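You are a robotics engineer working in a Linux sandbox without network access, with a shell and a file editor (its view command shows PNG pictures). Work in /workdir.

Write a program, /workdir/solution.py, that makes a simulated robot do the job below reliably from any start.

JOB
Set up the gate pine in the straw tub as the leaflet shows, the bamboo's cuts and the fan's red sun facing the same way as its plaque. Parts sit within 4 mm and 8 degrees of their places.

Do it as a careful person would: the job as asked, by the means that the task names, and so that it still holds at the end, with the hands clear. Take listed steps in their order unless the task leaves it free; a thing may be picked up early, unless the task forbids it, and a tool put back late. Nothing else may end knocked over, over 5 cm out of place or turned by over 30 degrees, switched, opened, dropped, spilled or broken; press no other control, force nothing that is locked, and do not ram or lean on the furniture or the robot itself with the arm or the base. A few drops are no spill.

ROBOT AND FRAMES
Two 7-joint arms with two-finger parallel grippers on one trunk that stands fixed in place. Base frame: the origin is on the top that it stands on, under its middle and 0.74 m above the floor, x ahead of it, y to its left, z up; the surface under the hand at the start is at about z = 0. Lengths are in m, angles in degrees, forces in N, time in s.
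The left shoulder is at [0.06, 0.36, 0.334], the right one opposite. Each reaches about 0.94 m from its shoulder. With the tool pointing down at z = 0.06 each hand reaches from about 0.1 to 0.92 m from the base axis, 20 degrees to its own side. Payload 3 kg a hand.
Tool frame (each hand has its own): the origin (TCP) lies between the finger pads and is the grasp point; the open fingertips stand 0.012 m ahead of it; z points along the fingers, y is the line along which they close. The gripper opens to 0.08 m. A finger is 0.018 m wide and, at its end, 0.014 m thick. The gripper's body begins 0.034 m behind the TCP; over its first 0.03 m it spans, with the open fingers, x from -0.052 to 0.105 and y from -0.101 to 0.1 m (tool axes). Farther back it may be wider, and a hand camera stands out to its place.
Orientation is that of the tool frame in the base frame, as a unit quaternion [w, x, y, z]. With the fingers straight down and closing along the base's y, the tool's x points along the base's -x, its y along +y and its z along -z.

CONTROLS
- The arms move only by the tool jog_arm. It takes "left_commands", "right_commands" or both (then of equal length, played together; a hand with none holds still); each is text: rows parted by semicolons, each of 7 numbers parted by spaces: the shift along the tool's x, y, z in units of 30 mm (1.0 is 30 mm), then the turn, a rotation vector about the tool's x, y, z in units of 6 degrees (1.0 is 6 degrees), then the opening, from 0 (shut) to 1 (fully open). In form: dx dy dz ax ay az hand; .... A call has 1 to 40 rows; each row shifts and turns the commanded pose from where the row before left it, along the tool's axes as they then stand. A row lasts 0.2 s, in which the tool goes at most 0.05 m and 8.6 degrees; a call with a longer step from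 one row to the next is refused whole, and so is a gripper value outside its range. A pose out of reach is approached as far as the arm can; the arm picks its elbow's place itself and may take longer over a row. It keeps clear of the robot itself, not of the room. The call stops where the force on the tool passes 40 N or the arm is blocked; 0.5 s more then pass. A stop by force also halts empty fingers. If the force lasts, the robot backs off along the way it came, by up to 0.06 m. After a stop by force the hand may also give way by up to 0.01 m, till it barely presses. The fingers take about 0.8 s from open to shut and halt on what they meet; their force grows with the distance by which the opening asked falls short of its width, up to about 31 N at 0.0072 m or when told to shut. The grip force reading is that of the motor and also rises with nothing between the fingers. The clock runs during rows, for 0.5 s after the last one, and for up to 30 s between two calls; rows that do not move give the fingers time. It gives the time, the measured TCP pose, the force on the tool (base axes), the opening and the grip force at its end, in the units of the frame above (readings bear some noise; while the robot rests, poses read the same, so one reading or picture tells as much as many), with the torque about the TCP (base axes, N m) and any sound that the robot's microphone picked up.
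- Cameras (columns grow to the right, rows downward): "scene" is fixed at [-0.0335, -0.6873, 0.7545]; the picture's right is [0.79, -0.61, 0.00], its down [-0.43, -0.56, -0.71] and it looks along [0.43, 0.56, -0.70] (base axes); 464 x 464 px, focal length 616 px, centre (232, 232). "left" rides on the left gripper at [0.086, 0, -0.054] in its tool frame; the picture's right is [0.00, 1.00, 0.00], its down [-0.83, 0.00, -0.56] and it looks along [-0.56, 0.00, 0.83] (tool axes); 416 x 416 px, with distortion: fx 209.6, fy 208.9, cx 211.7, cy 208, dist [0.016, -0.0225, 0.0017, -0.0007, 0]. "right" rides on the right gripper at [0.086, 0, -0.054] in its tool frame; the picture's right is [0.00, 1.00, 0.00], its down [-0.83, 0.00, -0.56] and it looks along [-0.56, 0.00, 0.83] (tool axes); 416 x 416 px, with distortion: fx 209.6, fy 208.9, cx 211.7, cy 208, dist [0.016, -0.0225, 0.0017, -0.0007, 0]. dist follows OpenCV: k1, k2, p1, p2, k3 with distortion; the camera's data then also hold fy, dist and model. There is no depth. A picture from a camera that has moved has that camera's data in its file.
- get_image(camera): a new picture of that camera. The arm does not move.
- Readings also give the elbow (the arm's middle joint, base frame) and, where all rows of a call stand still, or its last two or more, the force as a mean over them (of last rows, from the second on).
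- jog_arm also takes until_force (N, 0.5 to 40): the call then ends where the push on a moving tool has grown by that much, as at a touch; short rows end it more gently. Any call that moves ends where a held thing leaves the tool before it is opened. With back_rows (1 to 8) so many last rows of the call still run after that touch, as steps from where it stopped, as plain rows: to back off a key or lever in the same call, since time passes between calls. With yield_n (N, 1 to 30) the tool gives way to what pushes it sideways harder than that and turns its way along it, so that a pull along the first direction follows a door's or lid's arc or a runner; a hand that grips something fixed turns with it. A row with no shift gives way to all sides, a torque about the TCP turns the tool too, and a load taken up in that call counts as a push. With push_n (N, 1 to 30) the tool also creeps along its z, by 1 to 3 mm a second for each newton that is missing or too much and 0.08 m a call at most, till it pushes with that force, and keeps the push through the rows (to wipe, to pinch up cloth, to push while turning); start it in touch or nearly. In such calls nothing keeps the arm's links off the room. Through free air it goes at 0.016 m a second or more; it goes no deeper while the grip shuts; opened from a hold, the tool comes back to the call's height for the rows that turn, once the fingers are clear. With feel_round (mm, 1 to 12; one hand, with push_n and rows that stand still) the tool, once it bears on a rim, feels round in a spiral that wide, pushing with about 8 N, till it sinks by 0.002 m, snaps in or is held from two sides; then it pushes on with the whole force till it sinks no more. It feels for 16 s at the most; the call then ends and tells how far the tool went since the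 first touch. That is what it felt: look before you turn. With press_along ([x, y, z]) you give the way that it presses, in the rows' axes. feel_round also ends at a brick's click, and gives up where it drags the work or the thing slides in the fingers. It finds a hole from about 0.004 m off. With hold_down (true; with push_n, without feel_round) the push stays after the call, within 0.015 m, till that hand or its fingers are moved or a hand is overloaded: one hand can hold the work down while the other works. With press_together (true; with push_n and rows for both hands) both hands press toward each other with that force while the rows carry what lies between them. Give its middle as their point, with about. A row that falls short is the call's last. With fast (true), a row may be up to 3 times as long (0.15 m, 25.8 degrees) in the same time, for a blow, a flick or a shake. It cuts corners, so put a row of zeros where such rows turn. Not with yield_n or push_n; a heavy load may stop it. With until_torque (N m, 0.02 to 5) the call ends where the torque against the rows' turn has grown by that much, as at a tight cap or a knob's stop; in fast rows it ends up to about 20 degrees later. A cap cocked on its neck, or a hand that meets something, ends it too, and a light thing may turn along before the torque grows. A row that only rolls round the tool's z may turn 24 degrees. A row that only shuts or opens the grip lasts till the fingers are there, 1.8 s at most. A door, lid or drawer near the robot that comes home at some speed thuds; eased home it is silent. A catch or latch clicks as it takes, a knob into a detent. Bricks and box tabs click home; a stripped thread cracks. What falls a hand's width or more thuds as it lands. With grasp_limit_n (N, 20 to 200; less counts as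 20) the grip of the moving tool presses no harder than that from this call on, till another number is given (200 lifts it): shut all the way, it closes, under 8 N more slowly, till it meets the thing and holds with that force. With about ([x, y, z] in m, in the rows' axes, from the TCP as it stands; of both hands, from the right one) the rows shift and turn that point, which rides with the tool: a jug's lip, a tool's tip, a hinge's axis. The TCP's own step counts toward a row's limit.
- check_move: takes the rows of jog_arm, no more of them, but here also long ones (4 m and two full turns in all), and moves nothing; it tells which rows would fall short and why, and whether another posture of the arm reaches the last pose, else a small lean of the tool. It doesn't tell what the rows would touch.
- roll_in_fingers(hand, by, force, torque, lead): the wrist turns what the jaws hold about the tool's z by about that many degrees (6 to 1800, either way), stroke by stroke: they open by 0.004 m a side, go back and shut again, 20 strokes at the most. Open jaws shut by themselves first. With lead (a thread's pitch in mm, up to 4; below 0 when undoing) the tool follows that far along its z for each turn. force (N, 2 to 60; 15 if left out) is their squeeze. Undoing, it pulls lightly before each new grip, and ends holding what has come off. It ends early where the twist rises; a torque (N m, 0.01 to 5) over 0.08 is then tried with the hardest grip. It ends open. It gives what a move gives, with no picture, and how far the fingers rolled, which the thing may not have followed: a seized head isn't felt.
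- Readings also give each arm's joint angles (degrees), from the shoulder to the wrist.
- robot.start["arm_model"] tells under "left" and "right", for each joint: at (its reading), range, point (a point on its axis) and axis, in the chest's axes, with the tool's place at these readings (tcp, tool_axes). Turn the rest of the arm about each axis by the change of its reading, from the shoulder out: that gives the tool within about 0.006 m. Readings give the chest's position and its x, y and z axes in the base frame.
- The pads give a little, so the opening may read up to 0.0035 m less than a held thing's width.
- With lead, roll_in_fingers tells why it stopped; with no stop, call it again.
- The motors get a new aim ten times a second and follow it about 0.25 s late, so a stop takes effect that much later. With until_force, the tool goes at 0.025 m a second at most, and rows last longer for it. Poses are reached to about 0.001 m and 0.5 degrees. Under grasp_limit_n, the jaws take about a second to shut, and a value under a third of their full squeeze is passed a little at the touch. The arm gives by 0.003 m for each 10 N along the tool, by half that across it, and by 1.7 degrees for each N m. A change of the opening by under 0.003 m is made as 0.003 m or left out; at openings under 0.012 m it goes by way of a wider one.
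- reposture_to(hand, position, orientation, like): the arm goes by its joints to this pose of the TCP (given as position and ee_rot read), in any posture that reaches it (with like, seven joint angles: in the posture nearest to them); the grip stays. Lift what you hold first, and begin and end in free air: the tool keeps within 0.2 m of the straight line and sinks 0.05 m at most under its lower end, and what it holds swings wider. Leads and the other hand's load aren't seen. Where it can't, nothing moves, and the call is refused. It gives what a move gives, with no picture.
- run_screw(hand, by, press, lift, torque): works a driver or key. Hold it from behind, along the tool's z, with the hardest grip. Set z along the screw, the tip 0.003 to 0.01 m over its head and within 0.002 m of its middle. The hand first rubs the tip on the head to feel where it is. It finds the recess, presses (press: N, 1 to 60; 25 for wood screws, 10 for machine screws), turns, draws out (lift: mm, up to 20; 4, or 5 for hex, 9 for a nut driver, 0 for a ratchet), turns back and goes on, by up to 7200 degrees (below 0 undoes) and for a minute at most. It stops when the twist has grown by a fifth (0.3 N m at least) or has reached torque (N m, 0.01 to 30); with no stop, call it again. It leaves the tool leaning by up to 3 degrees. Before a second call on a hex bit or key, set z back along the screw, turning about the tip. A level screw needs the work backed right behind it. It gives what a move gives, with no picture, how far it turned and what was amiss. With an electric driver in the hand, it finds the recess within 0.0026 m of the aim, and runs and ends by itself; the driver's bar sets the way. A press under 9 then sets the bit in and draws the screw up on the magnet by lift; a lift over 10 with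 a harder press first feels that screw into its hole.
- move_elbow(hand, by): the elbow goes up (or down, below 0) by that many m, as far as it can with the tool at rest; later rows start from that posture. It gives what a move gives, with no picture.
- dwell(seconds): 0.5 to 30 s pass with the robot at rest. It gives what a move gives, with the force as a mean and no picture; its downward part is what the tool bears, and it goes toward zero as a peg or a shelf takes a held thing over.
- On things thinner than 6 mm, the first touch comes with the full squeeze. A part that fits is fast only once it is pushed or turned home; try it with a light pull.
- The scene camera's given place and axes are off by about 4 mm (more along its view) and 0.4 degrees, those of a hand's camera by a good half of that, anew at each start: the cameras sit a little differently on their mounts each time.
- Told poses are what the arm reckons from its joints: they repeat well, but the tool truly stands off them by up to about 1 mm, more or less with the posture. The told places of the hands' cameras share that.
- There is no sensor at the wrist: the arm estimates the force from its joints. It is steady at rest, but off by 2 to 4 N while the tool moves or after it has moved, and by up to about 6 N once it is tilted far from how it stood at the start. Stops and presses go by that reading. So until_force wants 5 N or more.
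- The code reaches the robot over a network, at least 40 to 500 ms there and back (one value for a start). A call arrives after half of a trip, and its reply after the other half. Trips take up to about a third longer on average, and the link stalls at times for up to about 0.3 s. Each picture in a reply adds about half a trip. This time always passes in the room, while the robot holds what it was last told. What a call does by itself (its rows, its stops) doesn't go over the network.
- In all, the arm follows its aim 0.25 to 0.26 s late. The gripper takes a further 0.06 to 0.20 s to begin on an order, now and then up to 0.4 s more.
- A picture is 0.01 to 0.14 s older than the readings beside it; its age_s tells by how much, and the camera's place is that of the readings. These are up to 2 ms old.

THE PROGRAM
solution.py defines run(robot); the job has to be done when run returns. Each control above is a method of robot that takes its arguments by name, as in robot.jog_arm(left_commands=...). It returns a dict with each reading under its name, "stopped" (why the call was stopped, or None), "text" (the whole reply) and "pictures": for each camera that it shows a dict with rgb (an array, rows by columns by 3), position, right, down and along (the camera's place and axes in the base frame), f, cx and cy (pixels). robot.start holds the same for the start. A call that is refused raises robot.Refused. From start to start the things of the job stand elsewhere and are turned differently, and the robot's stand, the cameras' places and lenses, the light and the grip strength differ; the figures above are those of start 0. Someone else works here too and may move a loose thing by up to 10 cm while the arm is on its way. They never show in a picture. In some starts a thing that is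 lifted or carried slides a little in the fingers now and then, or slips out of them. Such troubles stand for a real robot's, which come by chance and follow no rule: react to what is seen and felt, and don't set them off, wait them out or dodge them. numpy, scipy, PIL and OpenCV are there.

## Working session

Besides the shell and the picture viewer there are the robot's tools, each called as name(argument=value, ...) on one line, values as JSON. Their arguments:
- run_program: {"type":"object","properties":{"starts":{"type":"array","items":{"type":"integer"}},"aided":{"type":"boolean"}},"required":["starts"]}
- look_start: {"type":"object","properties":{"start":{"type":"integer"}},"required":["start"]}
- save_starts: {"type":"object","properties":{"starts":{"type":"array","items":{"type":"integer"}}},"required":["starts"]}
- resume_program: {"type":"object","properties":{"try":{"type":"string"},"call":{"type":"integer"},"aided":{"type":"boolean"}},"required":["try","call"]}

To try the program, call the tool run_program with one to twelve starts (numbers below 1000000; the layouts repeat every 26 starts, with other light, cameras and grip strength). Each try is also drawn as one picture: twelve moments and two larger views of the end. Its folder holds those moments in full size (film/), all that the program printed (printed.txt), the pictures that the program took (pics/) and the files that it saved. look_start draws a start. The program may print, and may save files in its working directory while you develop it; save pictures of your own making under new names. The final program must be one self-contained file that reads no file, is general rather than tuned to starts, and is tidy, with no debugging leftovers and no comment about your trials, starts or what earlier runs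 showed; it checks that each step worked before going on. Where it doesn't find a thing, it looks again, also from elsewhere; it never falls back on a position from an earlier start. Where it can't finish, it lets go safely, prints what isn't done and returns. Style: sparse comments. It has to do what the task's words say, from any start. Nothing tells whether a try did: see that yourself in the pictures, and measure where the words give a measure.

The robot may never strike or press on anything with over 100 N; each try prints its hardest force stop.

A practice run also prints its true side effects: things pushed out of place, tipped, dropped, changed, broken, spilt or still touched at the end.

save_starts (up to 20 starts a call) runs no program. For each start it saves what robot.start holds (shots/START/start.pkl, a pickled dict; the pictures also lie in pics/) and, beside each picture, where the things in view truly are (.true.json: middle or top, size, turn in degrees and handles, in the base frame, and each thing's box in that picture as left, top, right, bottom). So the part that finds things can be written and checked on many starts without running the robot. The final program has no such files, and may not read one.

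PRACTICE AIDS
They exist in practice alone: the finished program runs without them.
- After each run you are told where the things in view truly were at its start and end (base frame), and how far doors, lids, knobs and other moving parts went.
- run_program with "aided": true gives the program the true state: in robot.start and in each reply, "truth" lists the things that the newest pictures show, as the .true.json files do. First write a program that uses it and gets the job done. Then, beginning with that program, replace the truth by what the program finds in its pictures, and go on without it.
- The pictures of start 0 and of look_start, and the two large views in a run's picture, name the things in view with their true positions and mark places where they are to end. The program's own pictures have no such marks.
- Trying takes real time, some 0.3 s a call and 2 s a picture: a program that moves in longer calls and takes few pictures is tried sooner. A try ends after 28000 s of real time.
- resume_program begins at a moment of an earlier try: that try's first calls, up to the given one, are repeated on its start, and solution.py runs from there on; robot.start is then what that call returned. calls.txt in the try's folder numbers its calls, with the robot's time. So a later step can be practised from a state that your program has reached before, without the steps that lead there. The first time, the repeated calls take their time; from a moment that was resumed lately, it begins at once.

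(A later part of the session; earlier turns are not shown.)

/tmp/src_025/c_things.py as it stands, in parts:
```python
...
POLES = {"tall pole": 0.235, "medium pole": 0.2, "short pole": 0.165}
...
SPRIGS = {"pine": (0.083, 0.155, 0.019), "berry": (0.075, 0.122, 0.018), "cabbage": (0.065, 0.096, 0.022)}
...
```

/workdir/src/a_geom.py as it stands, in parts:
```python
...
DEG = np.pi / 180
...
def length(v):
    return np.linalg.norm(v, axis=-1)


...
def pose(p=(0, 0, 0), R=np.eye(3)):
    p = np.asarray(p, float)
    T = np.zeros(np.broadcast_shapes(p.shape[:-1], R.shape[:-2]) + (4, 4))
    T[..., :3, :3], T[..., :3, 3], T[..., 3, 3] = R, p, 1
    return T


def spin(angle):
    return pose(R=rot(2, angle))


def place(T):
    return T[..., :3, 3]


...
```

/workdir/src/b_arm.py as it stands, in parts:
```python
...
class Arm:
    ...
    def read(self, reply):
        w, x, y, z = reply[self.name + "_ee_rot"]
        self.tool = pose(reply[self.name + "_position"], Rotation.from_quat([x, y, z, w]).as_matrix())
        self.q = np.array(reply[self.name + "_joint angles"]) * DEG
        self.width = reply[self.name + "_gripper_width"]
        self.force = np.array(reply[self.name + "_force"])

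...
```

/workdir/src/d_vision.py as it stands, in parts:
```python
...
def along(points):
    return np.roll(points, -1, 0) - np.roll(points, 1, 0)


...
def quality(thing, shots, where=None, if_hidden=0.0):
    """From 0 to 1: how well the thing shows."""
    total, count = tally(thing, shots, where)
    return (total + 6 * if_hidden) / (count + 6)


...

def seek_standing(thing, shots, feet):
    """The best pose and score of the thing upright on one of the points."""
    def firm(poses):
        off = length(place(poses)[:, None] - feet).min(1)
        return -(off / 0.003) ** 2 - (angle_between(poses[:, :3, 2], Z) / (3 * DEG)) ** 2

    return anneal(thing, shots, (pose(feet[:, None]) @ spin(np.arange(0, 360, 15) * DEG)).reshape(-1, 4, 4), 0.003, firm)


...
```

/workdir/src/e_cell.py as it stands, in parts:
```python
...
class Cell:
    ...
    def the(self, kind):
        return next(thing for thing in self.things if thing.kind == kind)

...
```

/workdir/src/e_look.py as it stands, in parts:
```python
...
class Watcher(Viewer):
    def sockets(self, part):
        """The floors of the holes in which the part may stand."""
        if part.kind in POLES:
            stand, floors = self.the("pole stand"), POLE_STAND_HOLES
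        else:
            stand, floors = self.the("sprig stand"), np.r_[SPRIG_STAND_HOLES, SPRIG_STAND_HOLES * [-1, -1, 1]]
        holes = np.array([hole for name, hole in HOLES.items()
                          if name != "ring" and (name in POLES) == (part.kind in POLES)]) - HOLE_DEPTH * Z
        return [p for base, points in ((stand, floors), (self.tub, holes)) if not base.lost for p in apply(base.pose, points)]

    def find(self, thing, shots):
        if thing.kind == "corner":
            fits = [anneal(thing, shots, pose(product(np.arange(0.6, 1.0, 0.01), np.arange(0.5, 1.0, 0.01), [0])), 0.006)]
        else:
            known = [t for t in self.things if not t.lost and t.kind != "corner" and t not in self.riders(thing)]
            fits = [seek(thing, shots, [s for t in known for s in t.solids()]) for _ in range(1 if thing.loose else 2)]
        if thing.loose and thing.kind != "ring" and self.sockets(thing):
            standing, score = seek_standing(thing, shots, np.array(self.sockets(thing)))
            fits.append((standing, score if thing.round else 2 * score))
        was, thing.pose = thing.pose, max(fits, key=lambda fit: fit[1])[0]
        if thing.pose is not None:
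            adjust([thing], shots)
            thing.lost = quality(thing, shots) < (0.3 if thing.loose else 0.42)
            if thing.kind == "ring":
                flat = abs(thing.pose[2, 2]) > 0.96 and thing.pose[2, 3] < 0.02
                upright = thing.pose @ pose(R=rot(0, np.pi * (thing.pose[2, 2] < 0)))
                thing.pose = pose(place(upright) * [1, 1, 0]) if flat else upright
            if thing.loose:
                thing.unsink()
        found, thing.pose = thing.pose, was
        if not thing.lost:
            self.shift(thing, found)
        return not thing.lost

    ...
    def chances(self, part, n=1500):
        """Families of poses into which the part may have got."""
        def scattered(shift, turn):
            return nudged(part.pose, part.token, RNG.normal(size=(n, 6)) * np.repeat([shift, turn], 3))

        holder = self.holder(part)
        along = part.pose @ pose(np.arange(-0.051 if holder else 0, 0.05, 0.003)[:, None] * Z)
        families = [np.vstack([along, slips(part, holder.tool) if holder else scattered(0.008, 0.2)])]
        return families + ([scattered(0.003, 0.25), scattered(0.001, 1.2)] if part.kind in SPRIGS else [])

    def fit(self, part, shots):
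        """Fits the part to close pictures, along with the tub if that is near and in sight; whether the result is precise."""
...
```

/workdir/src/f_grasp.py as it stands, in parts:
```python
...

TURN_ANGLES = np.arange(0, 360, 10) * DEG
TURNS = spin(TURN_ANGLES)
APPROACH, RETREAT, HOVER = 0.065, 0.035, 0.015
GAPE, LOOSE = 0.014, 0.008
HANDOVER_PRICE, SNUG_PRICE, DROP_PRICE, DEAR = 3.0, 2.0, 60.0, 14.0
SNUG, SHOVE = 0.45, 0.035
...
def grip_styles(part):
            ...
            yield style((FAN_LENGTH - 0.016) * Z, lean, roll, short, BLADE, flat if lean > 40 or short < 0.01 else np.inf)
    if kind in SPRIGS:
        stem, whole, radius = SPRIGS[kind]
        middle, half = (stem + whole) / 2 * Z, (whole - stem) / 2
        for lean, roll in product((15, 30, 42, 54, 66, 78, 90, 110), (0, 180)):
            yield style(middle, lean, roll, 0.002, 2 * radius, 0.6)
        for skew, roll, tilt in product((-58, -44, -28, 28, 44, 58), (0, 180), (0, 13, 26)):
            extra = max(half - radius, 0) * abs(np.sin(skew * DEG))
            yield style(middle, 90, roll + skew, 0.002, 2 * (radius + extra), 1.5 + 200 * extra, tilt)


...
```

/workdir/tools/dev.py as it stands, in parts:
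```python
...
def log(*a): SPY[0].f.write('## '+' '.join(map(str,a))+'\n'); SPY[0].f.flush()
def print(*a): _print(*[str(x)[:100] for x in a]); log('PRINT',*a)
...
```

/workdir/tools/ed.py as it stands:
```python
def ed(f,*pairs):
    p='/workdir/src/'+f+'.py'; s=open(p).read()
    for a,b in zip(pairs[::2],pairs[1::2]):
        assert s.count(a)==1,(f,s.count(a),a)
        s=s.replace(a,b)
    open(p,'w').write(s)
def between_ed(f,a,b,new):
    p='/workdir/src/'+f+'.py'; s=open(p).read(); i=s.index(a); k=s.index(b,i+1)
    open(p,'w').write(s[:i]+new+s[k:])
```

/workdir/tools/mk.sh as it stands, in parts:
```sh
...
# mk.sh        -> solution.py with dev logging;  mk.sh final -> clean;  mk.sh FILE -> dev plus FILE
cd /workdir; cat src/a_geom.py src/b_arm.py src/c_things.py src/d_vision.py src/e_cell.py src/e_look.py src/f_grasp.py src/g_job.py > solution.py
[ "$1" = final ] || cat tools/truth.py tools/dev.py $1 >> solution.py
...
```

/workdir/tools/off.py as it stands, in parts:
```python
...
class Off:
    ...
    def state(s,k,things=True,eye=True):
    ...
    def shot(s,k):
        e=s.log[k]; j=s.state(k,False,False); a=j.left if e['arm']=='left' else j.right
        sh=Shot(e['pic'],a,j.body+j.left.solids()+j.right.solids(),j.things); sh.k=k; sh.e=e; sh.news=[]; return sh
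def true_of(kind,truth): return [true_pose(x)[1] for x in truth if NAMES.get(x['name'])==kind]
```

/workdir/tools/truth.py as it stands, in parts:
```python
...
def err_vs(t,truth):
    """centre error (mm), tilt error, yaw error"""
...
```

```bash
cd /workdir; cat > /tmp/t11.py <<'EOF'
import re,glob,collections
R=collections.defaultdict(list)
for f in sorted(glob.glob('/workdir/runs/02[1-6]*/spy.txt')):
    L=open(f).read().split('\n'); cur=None
    for l in L:
        m=re.match(r'## plan_pick (pine|berry|cabbage|fan|ring|\w+ pole) .*? at \[(.*?)\] lean (\d+) w(\d+)',l)
        if m: cur=(m[1].split()[-1],int(m[4]),'low' if m[1][-4:]=='pole' and eval(m[2])[2]<100 else ''); continue
        if l.startswith('## ====='): cur=None
        if cur and l.startswith('## gauge'): R[cur].append(round(float(l.split()[2]))); cur=None
        if cur and ('slipped' in l or 'not between' in l): R[cur].append('X' if 'slipped' in l else 'N'); cur=None
for k in sorted(R): print(k,' '.join(map(str,R[k])))
EOF
python3 /tmp/t11.py; cat > /tmp/t12.py <<'EOF'
exec(open('/workdir/tools/off.py').read())
o=Off('026_start160')
for ks in ([27,28],[32,33],[37,38],[43,44],[50,51,49]):
    shots=[o.shot(k) for k in ks]; j=o.state(ks[0]); p=j.the('tall pole'); st=p.pose.copy()
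    for rep in range(2):
        p.pose=st.copy(); ok=j.fit(p,shots); e=err_vs(p,o.log[ks[0]]['now']); T=true_of('tall pole',o.log[ks[0]]['now'])[0]
        print(ks,ok,e[0].round(1),round(e[2]),[quality(p,[s]).round(2) for s in shots],'true',[quality(p,[s],T).round(2) for s in shots])
EOF
python3 /tmp/t12.py | sed 's/np.float64//g'
```

```text
('berry', 10, '') 4 N N N N N N N N N N N N N N N N N N N N 3 3 2 4 2 100 1 8 4 2 3 3 2 4 2
('berry', 36, '') 2 X 3 2 1 2
('berry', 44, '') 2 8
('cabbage', 10, '') 2 2 3 3 4 2
('cabbage', 44, '') 2 2 3 2 4 2 3 2 2 2 3 2 1 4 13 4 2 2 X 3
('fan', 5, '') 3 1 2 2 2 1 2 2 4 2 4 1 3 1 3 2 1 2 8 4 2 3 5 2 2
('fan', 10, '') 4 2 3 5 6 2 2
('pine', 10, '') 4 5 3 1 4 2 8 4 4 5 4 4 4 27 2 4 6 1 9 6 2 3 2 5 1 2 3 3 2 3 4 3 1 4
('pine', 38, '') 3 4 4 4 1 8 2 4 1 2 3 3 3 3 2 2 4 3 2 2 4 2
('pine', 54, '') 41
('pine', 62, '') 3 X
('pole', 28, '') 5 4 7 3 2 2 4 3 4 6 3 3 2 4 1 2 6 35 2 X 4 2 3 25 3 5 2 2 4 3 2 4 1 2 3 15 5 7 3 4 3 6 29 3 3 1 3 3 2 7 2 5 1 6 6 4 3 4 X 17 4 4 2 5 4 3 2 3 5 3 2 3 4 2 4 2 1 3 4 3 3 X 46 4
('pole', 28, 'low') 3 3 35 4 1 4 4 3 4 2 10 2 2 2 2 6 2 3 3 7 2 1 5 7 2 2 3 3
('ring', 12, '') 2 4 3 4 8 4 3 2 1 3 2 2 X 4 3 3 1 1 3 1 3 3 3 2 2 4 1 2 2 1 3 3 2 4
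[27, 28] True [-1.7 -3.6  0.7] -1 [(0.68), (0.65)] true [(0.64), (0.53)]
[27, 28] True [-1.7 -3.6  0.7] -1 [(0.68), (0.65)] true [(0.64), (0.52)]
[32, 33] False [-0.  -1.  40.9] 53 [(0.37), (0.51)] true [(0.56), (0.68)]
[32, 33] False [-0.3 -1.1 41.3] 56 [(0.37), (0.48)] true [(0.56), (0.68)]
[37, 38] False [-2.4 -2.9 38.3] 43 [(0.37), (0.53)] true [(0.61), (0.47)]
[37, 38] False [-5.5 -2.9 17.1] 31 [(0.41), (0.69)] true [(0.61), (0.47)]
[43, 44] False [ 0.6  2.2 39.3] 105 [(0.45), (0.36)] true [(0.63), (0.62)]
[43, 44] False [ 0.9  3.  39.6] 105 [(0.46), (0.36)] true [(0.63), (0.62)]
[50, 51, 49] True [-1.3 -0.4  1. ] 1 [(0.59), (0.7), (0.48)] true [(0.56), (0.59), (0.38)]
[50, 51, 49] True [-1.3 -0.4  1.4] 1 [(0.59), (0.69), (0.48)] true [(0.55), (0.59), (0.39)]
```

```bash
cd /workdir; cat > /tmp/e10.py <<'EOF'
exec(open('/workdir/tools/ed.py').read())
ed('f_grasp','1.5 + 200 * extra, tilt','1.5 + (extra / 0.0023) ** 2, tilt')
ed('e_look','''        return families + ([scattered(0.003, 0.25), scattered(0.001, 1.2)] if part.kind in SPRIGS else [])
''','''        if part.kind in SPRIGS:
            families += [scattered(0.003, 0.25), scattered(0.001, 1.2)]
        feet = [p for p in self.sockets(part) if length((p - place(part.pose))[:2]) < 0.015]
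        return families + ([standing_on(np.array(feet))] if feet and not holder else [])
''','''        if part.kind in POLES:
            stand, floors =''','''        if not part.loose or part.kind == "ring":
            return []
        if part.kind in POLES:
            stand, floors =''','''        if thing.loose and thing.kind != "ring" and self.sockets(thing):''','''        if self.sockets(thing):''')
ed('d_vision','''def seek_standing(''','''def standing_on(feet):
    return (pose(feet[:, None]) @ spin(np.arange(0, 360, 10) * DEG)).reshape(-1, 4, 4)


def seek_standing(''','''(pose(feet[:, None]) @ spin(np.arange(0, 360, 15) * DEG)).reshape(-1, 4, 4), 0.003''','''standing_on(feet), 0.003''')
EOF
python3 /tmp/e10.py; python3 /tmp/t12.py | sed 's/np.float64//g'; grep "^##" runs/026_start160/spy.txt | cut -c4-170 | awk '/===== berry/{p=1} /===== tall/{p=0} p' | head -60 | grep -v "^fit.*tub $"
```

```text
[27, 28] True [-1.7 -3.6  0.7] -1 [(0.68), (0.65)] true [(0.64), (0.53)]
[27, 28] True [-1.7 -3.6  0.7] -1 [(0.68), (0.65)] true [(0.64), (0.53)]
[32, 33] True [ 0.1 -1.   0.7] -1 [(0.62), (0.7)] true [(0.61), (0.66)]
[32, 33] True [ 0.  -1.   0.7] -1 [(0.63), (0.71)] true [(0.61), (0.66)]
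[37, 38] False [-4.2 -2.6  1.5] 0 [(0.55), (0.75)] true [(0.61), (0.52)]
[37, 38] False [-4.3 -2.6  1.5] 0 [(0.55), (0.75)] true [(0.61), (0.52)]
[43, 44] True [-0.4  1.   0.6] 0 [(0.64), (0.63)] true [(0.63), (0.61)]
[43, 44] True [-0.5  1.   0.6] 0 [(0.64), (0.63)] true [(0.63), (0.61)]
[50, 51, 49] True [-1.  -0.3 26.2] 70 [(0.37), (0.54), (0.19)] true [(0.56), (0.58), (0.42)]
[50, 51, 49] True [-1.  -0.4 26.4] 70 [(0.37), (0.54), (0.2)] true [(0.56), (0.58), (0.42)]
===== berry berry t=1445
plan_pick berry berry right price 11.1 at [3.0, 1.0, 54.0] lean 75 w10 cpu 20
PRINT the right arm did not get through: out of reach
plan_pick berry berry right price 13.5 at [1.0, 1.0, 98.0] lean 108 w44 cpu 20
plan_place None 
plan_handover ('left price 0.0 at [-1.0, -1.0, 100.0] lean 54 w36', np.float64(8.5)) cpu 6
hand_over
gauge 8.2
plan_place None 
plan_handover ('left price 0.0 at [-2.0, -1.0, 99.0] lean 72 w44', np.float64(8.1)) cpu 9
hand_over
fit berry [179, 180, 178] ok q [0.82, 0.86, 0.54] sd [0.44, 0.5, 0.37] 0.0 e[-0.3, -3.2, -0.4] t0.7 y0.0 tub e[-0.9, -2.2, -0.5] t0.0 y0.2
gauge 4.3
slippage 0.0 e[-0.2, -2.3, -0.3] t0.7 y0.0
plan_place None 
plan_handover ('right price 0.0 at [3.0, -0.0, 55.0] lean 60 w10', np.float64(9.4)) cpu 7
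plan_place left price 2.3 at [-2.0, -0.0, 99.0] lean 72 w42 
SNUG left 2.3
insert
fit berry [185, 186, 184] ok q [0.74, 0.72, 0.73] sd [0.39, 0.47, 0.26] 0.0 e[-1.6, -1.4, -0.0] t-0.4 y0.0 tub e[-0.8, -1.4, -0.5] t0.0 y0.1
gauge 2.5
plan_place left price 2.2 at [-1.0, 0.0, 97.0] lean 72 w42 again
FEEL 
PRINT the berry did not go in
plan_place None 
plan_handover ('right price 0.0 at [3.0, -0.0, 55.0] lean 60 w10', np.float64(9.2)) cpu 6
plan_place left price 4.8 at [-1.0, -0.0, 97.0] lean 72 w42 
SNUG left 4.8
insert
fit berry [190, 191, 189] ok q [0.79, 0.84, 0.78] sd [0.39, 0.46, 0.25] 0.0 e[-1.1, -1.4, 0.3] t0.8 y0.0 tub e[-0.8, -1.4, -0.5] t0.0 y0.0
gauge 15.2
plan_place left price 5.7 at [-1.0, 0.0, 98.0] lean 75 w41 again
NOJOG
plan_place None 
plan_handover ('right price 0.0 at [3.0, 0.0, 55.0] lean 60 w10', np.float64(8.2)) cpu 5
hand_over
gauge 0.9
slippage 0.0 e[-0.1, -1.2, -0.5] t-0.2 y0.0
plan_place right price 2.0 at [-2.0, -1.0, 56.0] lean 60 w10 
insert
fit berry [200, 201, 199] ok q [0.72, 0.76, 0.4] sd [0.59, 0.7, 0.52] 0.0 e[-3.6, -2.3, -1.6] t0.7 y0.0 tub e[-1.8, -2.9, -0.5] t0.0 y0.0
gauge 6.5
plan_place right price 1.7 at [-7.0, 2.0, 58.0] lean 60 w10 again
slippage 0.0 e[-3.3, -3.1, -2.2] t-0.7 y0.0 !!!
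fit berry [205, 206] ok q [0.76, 0.73] sd [0.67, 0.94, 0.48] 0.0 e[-1.6, -0.9, 1.3] t0.6 y0.0 tub e[-1.0, -0.4, -0.5] t0.0 y0.1
misfit berry 0.15 [-1.3  0.7  1.3] -0.1
===== berry berry t=1927
fit berry [222, 223] ok q [0.76, 0.7] sd [0.67, 0.96, 0.48] 0.0 e[-1.9, -0.6, 1.7] t-0.3 y0.0 tub e[-1.4, -0.3, -0.5] t0.0 y0.0
misfit berry 0.08 [-0.6  0.2  1.7] -0.0
===== cabbage cabbage t=1951
fit cabbage [224, 225] ok q [0.7, 0.68] sd [1.32, 0.92, 0.39] 0.0 e[0.5, -2.1, 0.0] t1.2 y0.0 tub e[0.5, -1.5, -0.5] t0.0 y0.1
misfit cabbage 0.11 [-0.3 -0.5  0. ] 0.1
===== fan fan t=1970
fit fan [226, 227] ok q [0.89, 0.84] sd [0.63, 0.64, 0.37] 0.4 e[-2.0, 0.4, -0.3] t0.2 y0.3 tub e[-1.1, 0.3, -0.5] t0.0 y-0.1
misfit fan 0.08 [-0.2 -0.9  0.2] 0.4
PRINT The gate pine is set up.
```

```bash
cd /workdir; cat > /tmp/e11.py <<'EOF'
exec(open('/workdir/tools/ed.py').read())
ed('e_look','''            families += [scattered(0.003, 0.25), scattered(0.001, 1.2)]
''','''            families += [scattered(0.003, 0.25), scattered(0.001, 1.2)]
        elif not part.round:
            families.append((along[:, None] @ TURNS).reshape(-1, 4, 4))
''')
ed('f_grasp','''TURN_ANGLES = np.arange(0, 360, 10) * DEG
TURNS = spin(TURN_ANGLES)
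''','')
ed('a_geom','''def place(T):''','''TURN_ANGLES = np.arange(0, 360, 10) * DEG
TURNS = spin(TURN_ANGLES)


def place(T):''')
ed('d_vision','''@ spin(np.arange(0, 360, 10) * DEG)).reshape''','''@ TURNS).reshape''')
EOF
python3 /tmp/e11.py; python3 /tmp/t12.py | sed 's/np.float64//g' | tail -2; grep -B6 -A3 "FEEL" runs/026_start160/spy.txt | cut -c1-330; grep -B4 -A3 "FEEL" runs/026_start139/spy.txt | cut -c1-330;  grep -B4 "did not get through" runs/026_start160/spy.txt | cut -c1-400
```

```text
[50, 51, 49] True [-1.3 -0.4  1.3] 1 [(0.59), (0.68), (0.48)] true [(0.55), (0.59), (0.39)]
[50, 51, 49] True [-1.3 -0.4  1. ] 1 [(0.59), (0.72), (0.48)] true [(0.56), (0.59), (0.38)]
## gauge 2.5
## plan_place left price 2.2 at [-1.0, 0.0, 97.0] lean 72 w42 again
783 jog_arm {'left_commands': '3 rows', 'until_force': 10} t=1641.7 p=[0.3315, 0.0793, 0.187] q=[30, -5, -6, 163, 100, 66, -111] w=0.0395 F=[-2.4, 2.7, 4.1]  
784 get_image {'camera': 'right'} shot 187
785 jog_arm {'left_commands': '14 rows', 'until_force': 8} t=1643.7 p=[0.3314, 0.0797, 0.1733] q=[29, -2, -6, 162, 100, 66, -114] w=0.0394 F=[-1.1, 2.2, 3.9]  stopped in row 6 (left hand): the force on the tool changed by as much as was asked; the commanded pose now li
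786 jog_arm {'left_commands': '2 rows', 'push_n': 6, 'feel_round': 4, 'press_along': [0.6556131965551418, 0.6847730748189509, 0.31820932183980466]} t=1660.8 p=[0.3307, 0.0802, 0.1727] q=[28, -2, -6, 163, 101, 67, -114] w=0.0391 F=[-0.5, -1.5, 10.0]  
## FEEL 
787 jog_arm {'left_commands': '10 rows', 'until_force': 8} t=1661.8 p=[0.3302, 0.0806, 0.1727] q=[28, -2, -6, 163, 101, 66, -114] w=0.0391 F=[-2.7, 0.3, 5.2]  stopped in row 2 (left hand): the force on the tool changed by as much as was asked; the commanded pose now li
788 jog_arm {'left_commands': '4 rows'} t=1663.2 p=[0.3295, 0.0837, 0.1982] q=[28, -8, -6, 164, 98, 66, -109] w=0.0391 F=[-1.1, 1.3, 2.6]  
## PRINT the berry did not go in
580 jog_arm {'right_commands': '7 rows', 'until_force': 10} t=1187.8 p=[0.2962, 0.1125, 0.2001] q=[2, 18, 48, 149, 138, 68, 2] w=0.0046 F=[-2.7, -1.1, -2.5]  
581 get_image {'camera': 'left'} shot 126
582 jog_arm {'right_commands': '14 rows', 'until_force': 8} t=1190.2 p=[0.2957, 0.1116, 0.1792] q=[3, 24, 45, 148, 136, 69, -2] w=0.0046 F=[-2.4, -3.1, -1.7]  stopped in row 7 (right hand): the force on the tool changed by as much as was asked; the commanded pose now l
583 jog_arm {'right_commands': '2 rows', 'push_n': 6, 'feel_round': 4, 'press_along': [-0.9999269546388306, -0.004796978923911677, -0.01109388930525848]} t=1212.7 p=[0.2938, 0.1105, 0.1387] q=[5, 33, 41, 146, 135, 71, -10] w=0.0046 F=[-0.1, -0.9, 1.3]  
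## FEEL 
584 jog_arm {'right_commands': '0.0288 0.0005 0.0007 0.0000 0.0000 0.0000 0.0000', 'until_force': 8} t=1213.5 p=[0.2937, 0.1102, 0.1387] q=[5, 33, 41, 146, 135, 71, -10] w=0.0046 F=[-0.5, 0.4, 0.8]  
585 get_image {'camera': 'left'} shot 127
586 get_image {'camera': 'right'} shot 128
715 reposture_to {'hand': 'right', 'like': [-31, -28, 21, 157, 35, 87, 53]} t=1489.2 p=[0.3235, -0.3086, 0.2591] q=[-30, -28, 20, 157, 35, 87, 53] w=0.0236 F=[-1.6, 0.3, 0.2]  
716 reposture_to {'hand': 'right', 'like': [-108, -71, 100, 159, 63, 101, 8]} t=1492.2 p=[0.2274, -0.429, 0.0846] q=[-108, -72, 100, 159, 63, 102, 7] w=0.0236 F=[-0.5, 0.5, 3.7]  
717 get_image {'camera': 'right'} shot 169
718 jog_arm {'right_commands': '14 rows', 'until_force': 12} t=1495.8 p=[0.1965, -0.4026, 0.0428] q=[-104, -70, 110, 164, 73, 98, 8] w=0.0236 F=[0.7, -0.3, 2.1]  row 14 (row 14: the arm would meet the robot's body; short by 0.005 m and 0.0 degrees)
## PRINT the right arm did not get through: out of reach
```

```bash
cd /workdir && tools/mk.sh && wc -l src/* solution.py && ls runs | tail -15 && cat tools/mk.sh && cat tools/g.sh
```

```text
   205 src/a_geom.py
   243 src/b_arm.py
    79 src/c_things.py
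   508 src/d_vision.py
   176 src/e_cell.py
   330 src/e_look.py
   397 src/f_grasp.py
   245 src/g_job.py
  2290 solution.py
  4473 total
025_start126
025_start128
025_start129
026_start118
026_start122
026_start124
026_start127
026_start130
026_start138
026_start139
026_start140
026_start141
026_start142
026_start143
026_start160
#!/bin/bash
# mk.sh        -> solution.py with dev logging;  mk.sh final -> clean;  mk.sh FILE -> dev plus FILE
cd /workdir; cat src/a_geom.py src/b_arm.py src/c_things.py src/d_vision.py src/e_cell.py src/e_look.py src/f_grasp.py src/g_job.py > solution.py
[ "$1" = final ] || cat tools/truth.py tools/dev.py $1 >> solution.py
python3 -c "import ast;ast.parse(open('/workdir/solution.py').read())"
#!/bin/bash
# g.sh RUNPREFIX: the notable lines of each try
for d in /workdir/runs/$1*; do echo "--- $(basename $d) $(grep '^## END' $d/spy.txt | cut -c8-)"; grep "^##" $d/spy.txt | cut -c4- | uniq -c | sed 's/^ *1 //' | awk '/^=====/{h=$0;next} /!!!/&&!/^poles|^find (pot|twine|ring|.* pole)/||/PRINT|LOST|MOVED|put_down|FEEL|NOJOG|SHOVE|SNUG/||/^gauge/&&$2>8||/^misfit/&&$(NF-4)>0.55&&0{if(h){print h;h=""};print}' | cut -c1-${2:-150}; done
```

```bash
cd /workdir && cat src/a_geom.py src/b_arm.py src/c_things.py
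```

```text
"""Sets up the gate pine: poles, rope ring, pine sprigs, then fan, cabbage and berries."""
import itertools
from collections import namedtuple
from contextlib import contextmanager, suppress

import cv2
import numpy as np
from scipy.spatial.transform import Rotation

RNG = np.random.default_rng(1)
DEG = np.pi / 180
X, Y, Z = np.eye(3)


class Trouble(Exception):
    """A step did not work out."""


class Blocked(Trouble):
    """An arm has no way to where it should go."""


# ---------------------------------------------------------------- geometry

def unit(v):
    return v / (np.linalg.norm(v, axis=-1, keepdims=True) + 1e-12)


def length(v):
    return np.linalg.norm(v, axis=-1)


def rot(axis, angle):
    angle = np.asarray(angle, float)
    i, j = (axis + 1) % 3, (axis + 2) % 3
    R = np.zeros(angle.shape + (3, 3))
    R[..., axis, axis] = 1
    R[..., i, i] = R[..., j, j] = np.cos(angle)
    R[..., j, i] = np.sin(angle)
    R[..., i, j] = -R[..., j, i]
    return R


def pose(p=(0, 0, 0), R=np.eye(3)):
    p = np.asarray(p, float)
    T = np.zeros(np.broadcast_shapes(p.shape[:-1], R.shape[:-2]) + (4, 4))
    T[..., :3, :3], T[..., :3, 3], T[..., 3, 3] = R, p, 1
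    return T


def spin(angle):
    return pose(R=rot(2, angle))


TURN_ANGLES = np.arange(0, 360, 10) * DEG
TURNS = spin(TURN_ANGLES)


def place(T):
    return T[..., :3, 3]


def axes(T):
    return T[..., :3, :3]


def flip(R):
    return np.swapaxes(R, -1, -2)


def inverse(T):
    return pose(-(flip(axes(T)) @ place(T)[..., None])[..., 0], flip(axes(T)))


def apply(T, points):
    return points @ flip(axes(T)) + place(T)[..., None, :]


def shifted(T, by):
    return pose(place(T) + by, axes(T))


def back(tools, by):
    return tools @ pose(-np.asarray(by)[..., None] * Z)


def to_matrix(vector):
    return Rotation.from_rotvec(vector.reshape(-1, 3)).as_matrix().reshape(vector.shape + (3,))


def to_vector(R):
    return Rotation.from_matrix(R.reshape(-1, 3, 3)).as_rotvec().reshape(R.shape[:-1])


def angle_between(a, b):
    return np.arccos(np.clip((unit(a) * unit(b)).sum(-1), -1, 1))


def heading(T):
    return np.arctan2(T[..., 1, 0], T[..., 0, 0])


def wrap(angle):
    return (angle + np.pi) % (2 * np.pi) - np.pi


def between(A, B, step, turn):
    """Poses from just after A to B."""
    d, w = place(B) - place(A), to_vector(axes(B) @ axes(A).T)
    n = int(max(length(d) / step, length(w) / turn)) + 1
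    t = np.arange(1, n + 1)[:, None] / n
    return pose(place(A) + t * d, to_matrix(t * w) @ axes(A))


def along_track(tools, step=0.025):
    return np.vstack([between(A, B, step, 8 * DEG) for A, B in zip(tools, tools[1:])])


def circle(radius, z=0.0, n=36):
    a = np.arange(n) * 2 * np.pi / n
    return np.c_[radius * np.cos(a), radius * np.sin(a), np.full(n, z)]


def product(*ranges):
    return np.array(list(itertools.product(*ranges)), float)


# The form is box, rod (along its z), pill (a rod with rounded ends) or bamboo (a rod with its top cut aslant).
Solid = namedtuple("Solid", "pose half form")
CUT_HEIGHT = 0.0505


def box(xs, ys, zs, frame=np.eye(4)):
    span = np.array([xs, ys, zs], float)
    return Solid(frame @ pose(span.mean(1)), np.ptp(span, axis=1) / 2, "box")


def rod(a, b, radius):
    a, b = np.array(a, float), np.array(b, float)
    z = unit(b - a)
    x = unit(np.cross(np.eye(3)[np.argmin(abs(z))], z))
    return Solid(pose((a + b) / 2, np.c_[x, np.cross(z, x), z]), np.array([radius, radius, length(b - a) / 2]), "rod")


def column(radius, low, high, form="rod"):
    return Solid(pose((low + high) / 2 * Z), np.array([radius, radius, (high - low) / 2]), form)


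def moved(T, solids):
    return [s._replace(pose=T @ s.pose) for s in solids]


def balls_of(solids):
    """Rows of centre and radius that fill the solids."""
    out = []
    for s in solids:
        if s.form == "box":
            r = s.half.min() * (0.15 if s.half.min() < 0.008 else 0.35)
            counts = np.ceil(2 * (s.half - r) / max(2.6 * r, 0.011)).astype(int) + 1
            grid = product(*[np.linspace(-1, 1, n) for n in counts])
            centres = grid[abs(grid).max(1) > 0.999] * (s.half - r)
        else:
            r = s.half[0]
            reach = max(s.half[2] - (0.7 if s.form == "rod" else 1) * r, 0)
            centres = np.linspace(-reach, reach, int(np.ceil(2 * reach / max(0.8 * r, 0.012))) + 1)[:, None] * Z
        out.append(np.c_[apply(s.pose, centres), np.full(len(centres), r)])
    return np.vstack(out)


def solid_distance(s, p):
    """Signed distance of points, given as three rows in the solid's frame."""
    half, corner = s.half[:, None], s.half.min() * (s.form == "pill")
    q = abs(p) - half if s.form == "box" else np.array([np.hypot(p[0], p[1]), abs(p[2])]) - half[1:] + corner
    d = np.sqrt((np.maximum(q, 0) ** 2).sum(0)) + np.minimum(q.max(0), 0) - corner
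    if s.form == "bamboo":
        d = np.maximum(d, unit(np.array([0, -CUT_HEIGHT, 2 * s.half[0]])) @ (p - half))
    return d


def distance(points, solids, far):
    """Signed distance of each point to the nearest solid, cut off at far."""
    flat = np.ascontiguousarray(points.reshape(-1, 3).T, np.float32)
    out = np.full(flat.shape[1], far, np.float32)
    low, high = flat.min(1, initial=np.inf), flat.max(1, initial=-np.inf)
    for s in solids:
        centre, reach = place(s.pose), abs(axes(s.pose)) @ s.half + far
        a, b = (centre - reach).astype(np.float32), (centre + reach).astype(np.float32)
        if (a > high).any() or (b < low).any():
            continue
        near = np.flatnonzero((flat[2] < b[2]) & (flat[2] > a[2]) & (flat[1] < b[1])
                              & (flat[1] > a[1]) & (flat[0] < b[0]) & (flat[0] > a[0]))
        out[near] = np.minimum(out[near], solid_distance(s, axes(s.pose).T @ (flat[:, near] - centre[:, None])))
    return out.reshape(points.shape[:-1])


def gap(T, balls, solids):
    """Least room, up to 0.05, between balls that ride on the poses T and the solids."""
    out = 0.05
    for some in (balls[balls[:, 3] <= 0.013], balls[balls[:, 3] > 0.013]):
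        if len(some):
            room = distance(apply(T, some[:, :3]), solids, some[:, 3].max() + 0.05) - some[:, 3]
            out = np.minimum(out, room.min(-1))
    return out


# ---------------------------------------------------------------- the arms

JOINT_OFFSETS = np.array([[0, 0, 0], [0, 0, 0], [0, 0, 0], [0.0825, 0, 0.316],
                          [-0.0825, 0, 0.384], [0, 0, 0], [-0.088, 0, 0]])
WRIST_TO_TCP = 0.207
JOINT_WEIGHTS = np.array([1.0, 1.0, 0.8, 0.8, 0.5, 0.5, 0.3])
REST = np.array([0, -55, 0, 125, 0, 100, 0]) * DEG
OPEN, EMPTY, PADS = 0.08, 0.0008, 0.0015
REAR = -0.14
PALM = [box((-0.024, 0.024), (-0.102, 0.102), (-0.1, -0.033)),
        box((-0.053, -0.02), (-0.018, 0.018), (-0.087, -0.04)),
        rod((0.093, 0, -0.092), (0.093, 0, -0.046), 0.021),
        rod((0.02, 0, -0.098), (0.085, 0, -0.072), 0.012)]
WRIST = [column(0.047, -0.285, -0.09), rod((0, -0.09, -0.125), (0, 0.09, -0.125), 0.032)]
FINGER = [box((-0.009, 0.009), (0, 0.014), (-0.008, 0.012)), rod((0, 0.0115, -0.008), (0, 0.018, -0.04), 0.0115)]
FINGER_BALLS, BODY_BALLS = balls_of(FINGER), balls_of(PALM + WRIST)


def finger_frames(width):
    return [spin(turn) @ pose(np.minimum(width, OPEN)[..., None] / 2 * Y) for turn in (0, np.pi)]


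def hand_solids(width):
    return [s for T in finger_frames(width) for s in moved(T, FINGER)] + PALM + WRIST


def hand_balls(width):
    return balls_of(hand_solids(width))


def hand_gap(tools, widths, solids):
    rooms = [gap(tools @ T, FINGER_BALLS, solids) for T in finger_frames(widths)]
    return np.min(rooms + [gap(tools, BODY_BALLS, solids)], axis=0)


class Arm:
    """Kinematics, shape and last known state of one arm."""

    def __init__(self, name, start):
        model = start["arm_model"][name]
        self.name = name
        self.side = side = 1 if name == "right" else -1
        self.shoulder = np.array(start["chest position"]) + model["point"][0]
        self.limits = np.array(model["range"]).T * DEG
        self.links = {
            0: [rod((0, -0.12, 0), (0, 0.12, 0), 0.074)],
            2: [rod((0, 0, 0.03), (0, 0, 0.28), 0.066), rod((0, 0, 0.2), (0.0825, 0, 0.316), 0.064)],
            3: [rod((0, -0.115, 0), (0, 0.115, 0), 0.062), rod((0, 0, 0), (-0.0825, 0, 0.11), 0.064),
                rod((-0.0825, 0, 0.02), (-0.0825, 0, 0.13), 0.06)],
            4: [rod((0, 0, -0.3), (0, 0, -0.17), 0.06), rod((0, side * 0.04, -0.2), (0, side * 0.08, 0), 0.045),
                rod((0, -side * 0.05, 0), (0, side * 0.13, 0), 0.056)],
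            5: [rod((0, 0, 0), (-0.1, 0, 0), 0.052)]}
        self.link_balls = {k: balls_of(solids) for k, solids in self.links.items()}
        foot = pose(self.shoulder * [1, 1, 0])
        self.base = moved(foot, [column(0.072, 0, 0.16), column(0.068, 0.16, 0.34),
                                 box((-0.155, 0.025), (-0.095, 0.095), (0, 0.03)),
                                 box((-0.15, 0), (-0.07, 0.07), (0, 0.12))])
        self.guard = self.base + moved(foot, [column(0.098, 0, 0.14)])  # the robot keeps the other hand out of this
        self.held = None
        self.grip, self.span = np.eye(4), 0.0
        self.reserved, self.failed, self.trail = [], [], []
        self.opening = 1.0
        self.eye, self.gain = np.eye(4), None
        self.read(start)

    def read(self, reply):
        w, x, y, z = reply[self.name + "_ee_rot"]
        self.tool = pose(reply[self.name + "_position"], Rotation.from_quat([x, y, z, w]).as_matrix())
        self.q = np.array(reply[self.name + "_joint angles"]) * DEG
        self.width = reply[self.name + "_gripper_width"]
        self.force = np.array(reply[self.name + "_force"])

    def frames(self, q):
        """The seven link frames and the tool's."""
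        T, out = pose(self.shoulder), []
        for k, offset in enumerate(JOINT_OFFSETS):
            T = T @ pose(offset, rot(1, q[..., k]) if k % 2 else rot(2, self.side * q[..., k]))
            out.append(T)
        return out + [T @ pose(WRIST_TO_TCP * Z)]

    def solids(self, q=None, width=None):
        F = self.frames(self.q if q is None else q)
        hand = hand_solids(self.width if width is None else width)
        return moved(F[7], hand) + [s for k, link in self.links.items() for s in moved(F[k], link)]

    def slack(self, q):
        """How far the joints are from their ends and the elbow from being stretched."""
        ends = np.minimum(q - self.limits[0], self.limits[1] - q).min(-1)
        return np.minimum(ends, q[..., 3] - 35 * DEG)

    def postures(self, tools, step=9 * DEG):
        """Postures that reach the tool poses, and for each the index of its pose."""
        last = np.arange(self.limits[0, 6] + 10 * DEG, self.limits[1, 6] - 8 * DEG, step)
        index = np.repeat(np.arange(len(tools)), len(last))
        q7 = np.tile(last, len(tools))
        R6 = axes(tools)[index] @ rot(2, -self.side * q7)
        d = place(tools)[index] - WRIST_TO_TCP * R6[..., 2] - R6 @ JOINT_OFFSETS[6] - self.shoulder
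        upper, fore = JOINT_OFFSETS[3], JOINT_OFFSETS[4]
        with np.errstate(invalid="ignore"):
            cosine = (length(d) ** 2 - upper @ upper - fore @ fore) / (2 * length(upper) * length(fore))
            q4 = np.arccos(cosine) + angle_between(upper, fore)
            d4, d6 = rot(1, -q4) @ upper + fore, np.einsum("nij,ni->nj", R6, d)
            swing = np.arccos(d4[:, 2] / np.hypot(d6[:, 0], d6[:, 2]))
        out = []
        for wrist, shoulder in product((1, -1), (1, -1)):
            q6 = wrap(wrist * swing - np.arctan2(d6[:, 0], d6[:, 2]))
            d5 = np.einsum("nij,nj->ni", rot(1, q6), d6)
            q5 = wrap(np.arctan2(0, d4[:, 0]) - np.arctan2(d5[:, 1], d5[:, 0]))
            R3 = R6 @ rot(1, -q6) @ rot(2, -q5) @ rot(1, -q4)
            q1 = np.arctan2(shoulder * R3[:, 1, 2], shoulder * R3[:, 0, 2])
            q2 = shoulder * np.arccos(np.clip(R3[:, 2, 2], -1, 1))
            q3 = np.arctan2(shoulder * R3[:, 2, 1], -shoulder * R3[:, 2, 0])
            out.append(np.c_[self.side * q1, q2, self.side * q3, q4, self.side * q5, q6, q7])
        q, index = np.vstack(out), np.tile(index, 4)
        good = (self.slack(q) > 5 * DEG) & (abs(q[:, 0]) < 120 * DEG) & (abs(q[:, 2]) < 125 * DEG)
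        return q[good], index[good]

    def jacobian(self, q):
        F = self.frames(q)
        turn = np.stack([T[..., :3, 1] if k % 2 else self.side * T[..., :3, 2] for k, T in enumerate(F[:7])], -2)
        lever = place(F[7])[..., None, :] - np.stack([place(T) for T in F[:7]], -2)
        return F[7], flip(np.concatenate([np.cross(turn, lever), turn], -1))

    def follow(self, q, tools, each=False, slack=3 * DEG):
        """The postures through which the arm jogs along the tool poses, and whether it keeps up."""
        out, good = [], []
        for goal in tools:
            for _ in range(2):
                T, J = self.jacobian(q)
                error = np.concatenate([place(goal) - place(T), to_vector(axes(goal) @ flip(axes(T)))], -1)
                q = q + (flip(J) @ np.linalg.solve(J @ flip(J) + 1e-5 * np.eye(6), error[..., None]))[..., 0]
            good.append((length(error) < 0.006) & (self.slack(q) > slack))
            out.append(q)
        return np.array(out), np.array(good) if each else np.all(good, axis=0)

    def ease(self, q):
        """From 0 to 1: how freely the tool can move on from these postures."""
        J = self.jacobian(q)[1]
        least = np.sqrt(np.maximum(np.linalg.eigvalsh(J @ flip(J))[..., 0], 0))
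        upright = (q[..., 1] + 85 * DEG) / (25 * DEG)
        return np.clip(np.minimum.reduce([least / 0.1, self.slack(q) / (20 * DEG), upright]), 0, 1)

    def price(self, q):
        """Awkward postures cost more, and so do those like the ones in which something failed."""
        price = 0.3 * joint_distance(q, REST) + 3 * (1 - self.ease(q))
        T = self.frames(q)[7]
        for bad in self.failed:
            B = self.frames(bad)[7]
            apart = length(place(T) - place(B)) / 0.08 + length(axes(T) - axes(B)).sum(-1) / 1.5
            price += 3 * np.maximum(1 - joint_distance(q, bad) / 0.6, 0) + 3 * np.maximum(1 - apart, 0)
        return price

    @contextmanager
    def trying(self, q):
        """Remembers the posture if what is done with it fails."""
        try:
            yield
        except Trouble:
            self.failed.append(q)
            raise

    def link_room(self, q, solids):
        F = self.frames(q)
        rooms = [gap(F[k], balls, solids) + 0.02 * (k == 0) for k, balls in self.link_balls.items()]
        return np.min(rooms, axis=0)

    def own_room(self, q, balls):
        """Room between what rides on the tool and the arm's own links."""
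        F = self.frames(q)
        rooms = [gap(F[7], balls, self.base)] + [gap(F[k], self.link_balls[k], self.base) for k in (4, 5)]
        rooms += [gap(inverse(F[k]) @ F[7], balls, self.links[k]) for k in (0, 2, 3)]
        rooms += [gap(inverse(F[0]) @ F[k], self.link_balls[k], self.links[0]) for k in (4, 5)]
        front = balls[balls[:, 2] > -0.1]
        rooms.append(gap(inverse(F[4]) @ F[7], front, self.links[4]) + 0.01)
        return np.min(rooms, axis=0)

    def room(self, q, balls, solids):
        """Least room of the whole arm; the links have to keep a little more than the hand."""
        tool, links = self.frames(q)[7], self.link_room(q, solids) - 0.008
        return np.minimum.reduce([gap(tool, balls, solids), tool[..., 0, 3] - REAR, links, self.own_room(q, balls)])


def joint_distance(a, b):
    return length((a - b) * JOINT_WEIGHTS)


def joint_path(arm, start, goal, balls, solids, margin):
    """Corners of a clear path in joint space, or None."""
    ends = np.array([start, goal])
    tight = arm.room(ends, balls, solids) - 0.002

    def free_share(a, b):
        t = np.linspace(0, 1, int(joint_distance(a, b) / 0.03) + 2)
        q = a + t[:, None] * (b - a)
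        need = np.minimum(margin, (tight + 0.04 * joint_distance(q[:, None], ends)).min(1))
        blocked = np.flatnonzero(arm.room(q, balls, solids) < need)
        return t[max(blocked[0] - 2, 0)] if len(blocked) else 1.0

    def grow(tree, target):
        nodes, parents = tree
        near = int(np.argmin(joint_distance(np.array(nodes), target)))
        share = free_share(nodes[near], target)
        if share > 0:
            nodes.append(nodes[near] + share * (target - nodes[near]))
            parents.append(near)
        return share

    def branch(tree):
        out, k = [], len(tree[0]) - 1
        while k >= 0:
            out.append(tree[0][k])
            k = tree[1][k]
        return out

    def targets():
        """Postures to grow towards, and for which tree: first those the arm came by, then ever wilder ones."""
        yield from itertools.product(arm.trail[:-7:-1], (0, 1))
        for spread, count in ((0.2, 24), (0.3, 24), (0.4, 40), (0.6, 60), (1.0, 80)):
            q = RNG.dirichlet([1, 1, 1], 1000) @ np.array([start, goal, REST]) + RNG.normal(size=(1000, 7)) * spread
            x, y, z = place(arm.frames(q)[7]).T
            q = q[(arm.ease(q) > 0.7) & ((x > 0.15) & (abs(y) < 0.6) & (z < 0.7) | (spread == 1))]
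            q = q[arm.room(q, balls, solids) > margin + 0.005]
            yield from zip(q[np.argsort(joint_distance(q[:, None], ends).sum(1))][:2 * count:2], itertools.cycle((0, 1)))
            for side in (0, 1) * 2:
                q = RNG.choice(trees[side][0], 300) + RNG.normal(size=(300, 7)) * 0.25
                q = q[(arm.ease(q) > 0.5) & (arm.room(q, balls, solids) > margin)]
                yield from zip(q[np.argsort(joint_distance(q, REST))[:16:2]], itertools.repeat(side))

    if free_share(start, goal) == 1:
        return [goal]
    trees = ([start], [-1]), ([goal], [-1])
    for target, side in targets():
        one, other = trees[side], trees[1 - side]
        if grow(one, target) > 0 and grow(other, one[0][-1]) == 1:
            path = branch(trees[0])[::-1] + branch(trees[1])[1:]
            out, k = [], 0
            while k < len(path) - 1:
                k = next((j for j in range(len(path) - 1, k + 1, -1) if free_share(path[k], path[j]) == 1), k + 1)
                out.append(path[k])
            return out
    return None


# ---------------------------------------------------------------- the things

KINDS = ("tub", "leaflet", "corner", "sprig stand", "pole stand", "pot", "twine",
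         "tall pole", "medium pole", "short pole", "ring", "pine", "pine", "berry", "cabbage", "fan")
TUB_TOP = 0.075
POLE_RADIUS, BORE_RADIUS, STEM_RADIUS = 0.014, 0.0103, 0.005
RING_RADIUS, ROPE_RADIUS = 0.045, 0.006
BIG_HOLE, SMALL_HOLE = 0.0148, 0.0058
HOLE_DEPTH = 0.045
POLES = {"tall pole": 0.235, "medium pole": 0.2, "short pole": 0.165}
# Stem length, whole length, radius of the head.
SPRIGS = {"pine": (0.083, 0.155, 0.019), "berry": (0.075, 0.122, 0.018), "cabbage": (0.065, 0.096, 0.022)}
FAN_STEM, FAN_LENGTH, BLADE = 0.082, 0.125, 0.005
# In the tub's frame, with the plaque towards -y.
HOLES = {"tall pole": np.array([0, 0.022, TUB_TOP]),
         "medium pole": np.array([-0.017, -0.011, TUB_TOP]),
         "short pole": np.array([0.017, -0.011, TUB_TOP])}
HOLES.update({name: rot(2, a * DEG) @ [0.07, 0, TUB_TOP] for name, a in
              (("left pine", 160), ("right pine", 20), ("fan", -35), ("cabbage", -90), ("berry", -145))})
HOLES["ring"] = np.array([0, 0, TUB_TOP + ROPE_RADIUS])
POLE_STAND_HOLES = np.array([[0.055, 0, 0.008], [0, 0, 0.008], [-0.055, 0, 0.008]])
SPRIG_STAND_HOLES = np.array([[0.07, 0.04, 0.006], [0, 0.04, 0.006], [-0.07, 0.04, 0.006],
                              [0.035, -0.04, 0.006], [-0.035, -0.04, 0.006]])
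LEAFLET_FACE = pose((0, -0.0965, 0), rot(0, 60 * DEG))

TABLE = box((-0.1, 1), (-1, 1), (-0.2, 0))
WALLS = [box((0, 0.7), (-2, 0.7), (0, 2)), box((-2, 0), (0, 0.7), (0, 2))]
POST = [column(0.052, 0, 0.08), box((-0.125, 0.076), (-0.034, 0.034), (0.065, 0.125)),
        rod((-0.012, 0, 0.11), (-0.19, 0, 1.0), 0.026), box((-0.25, -0.03), (-0.07, 0.07), (0.9, 1.15))]
UNSEEN = [box((0.12, 0.8), (-0.65, 0.7), (0, 0.27))] + moved(pose((0.7, 0.62, 0)), WALLS)


def solids_of(kind):
    if kind in POLES:
        return [column(POLE_RADIUS, 0, POLES[kind], "bamboo")]
    if kind in SPRIGS:
        stem, whole, radius = SPRIGS[kind]
        return [column(STEM_RADIUS, 0, stem + 0.002), column(radius, stem - 0.001, whole, "pill")]
    if kind == "ring":
        rope = circle(RING_RADIUS + 0.0005, n=16)
        return [rod(a, b, ROPE_RADIUS + 0.0005) for a, b in zip(rope, np.roll(rope, 1, 0))]
    return {"fan": [column(STEM_RADIUS, 0, FAN_STEM + 0.005),
                    box((-0.016, 0.016), (-0.002, 0.002), (FAN_STEM + 0.005, FAN_LENGTH)),
                    box((-0.03, 0.03), (-0.002, 0.002), (FAN_STEM + 0.018, FAN_LENGTH - 0.003))],
            "tub": [column(0.092, 0, TUB_TOP)],
            "pole stand": [box((-0.095, 0.095), (-0.045, 0.045), (0, 0.04))],
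            "sprig stand": [box((-0.1, 0.1), (-0.065, 0.065), (0, 0.042))],
            "leaflet": [box((-0.213, 0.213), (0, 0.31), (-0.12, 0.004), LEAFLET_FACE)],
            "corner": WALLS,
            "pot": [column(0.082, 0, 0.143)],
            "twine": [column(0.045, 0, 0.076)]}[kind]


class Thing:
    """Something on the table; its pose is None until it is found."""

    def __init__(self, kind, where=None):
        self.kind, self.pose = kind, where
        self.shape = solids_of(kind)
        self.marks = marks_of(kind)
        self.colour, self.token = token_of(kind)
        self.loose = kind in POLES or kind in SPRIGS or kind in ("ring", "fan")
        self.hole, self.lost = None, where is None
        self.round = kind in SPRIGS or kind == "ring"
        self.freedom = np.array([1, 1, 1, 1, 1, not self.round] if self.loose else [1, 1, 0, 0, 0, 1], float)
        self.stem = SPRIGS[kind][0] if kind in SPRIGS else FAN_STEM if kind == "fan" else np.inf
        self.depth = 0 if kind == "ring" else HOLE_DEPTH

    def solids(self):
        return [] if self.pose is None else moved(self.pose, self.shape)

    def bottom(self):
        balls = balls_of(self.solids())
        return (balls[:, 2] - balls[:, 3]).min()

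    def unsink(self):
        self.pose = shifted(self.pose, max(-self.bottom(), 0) * Z)
```

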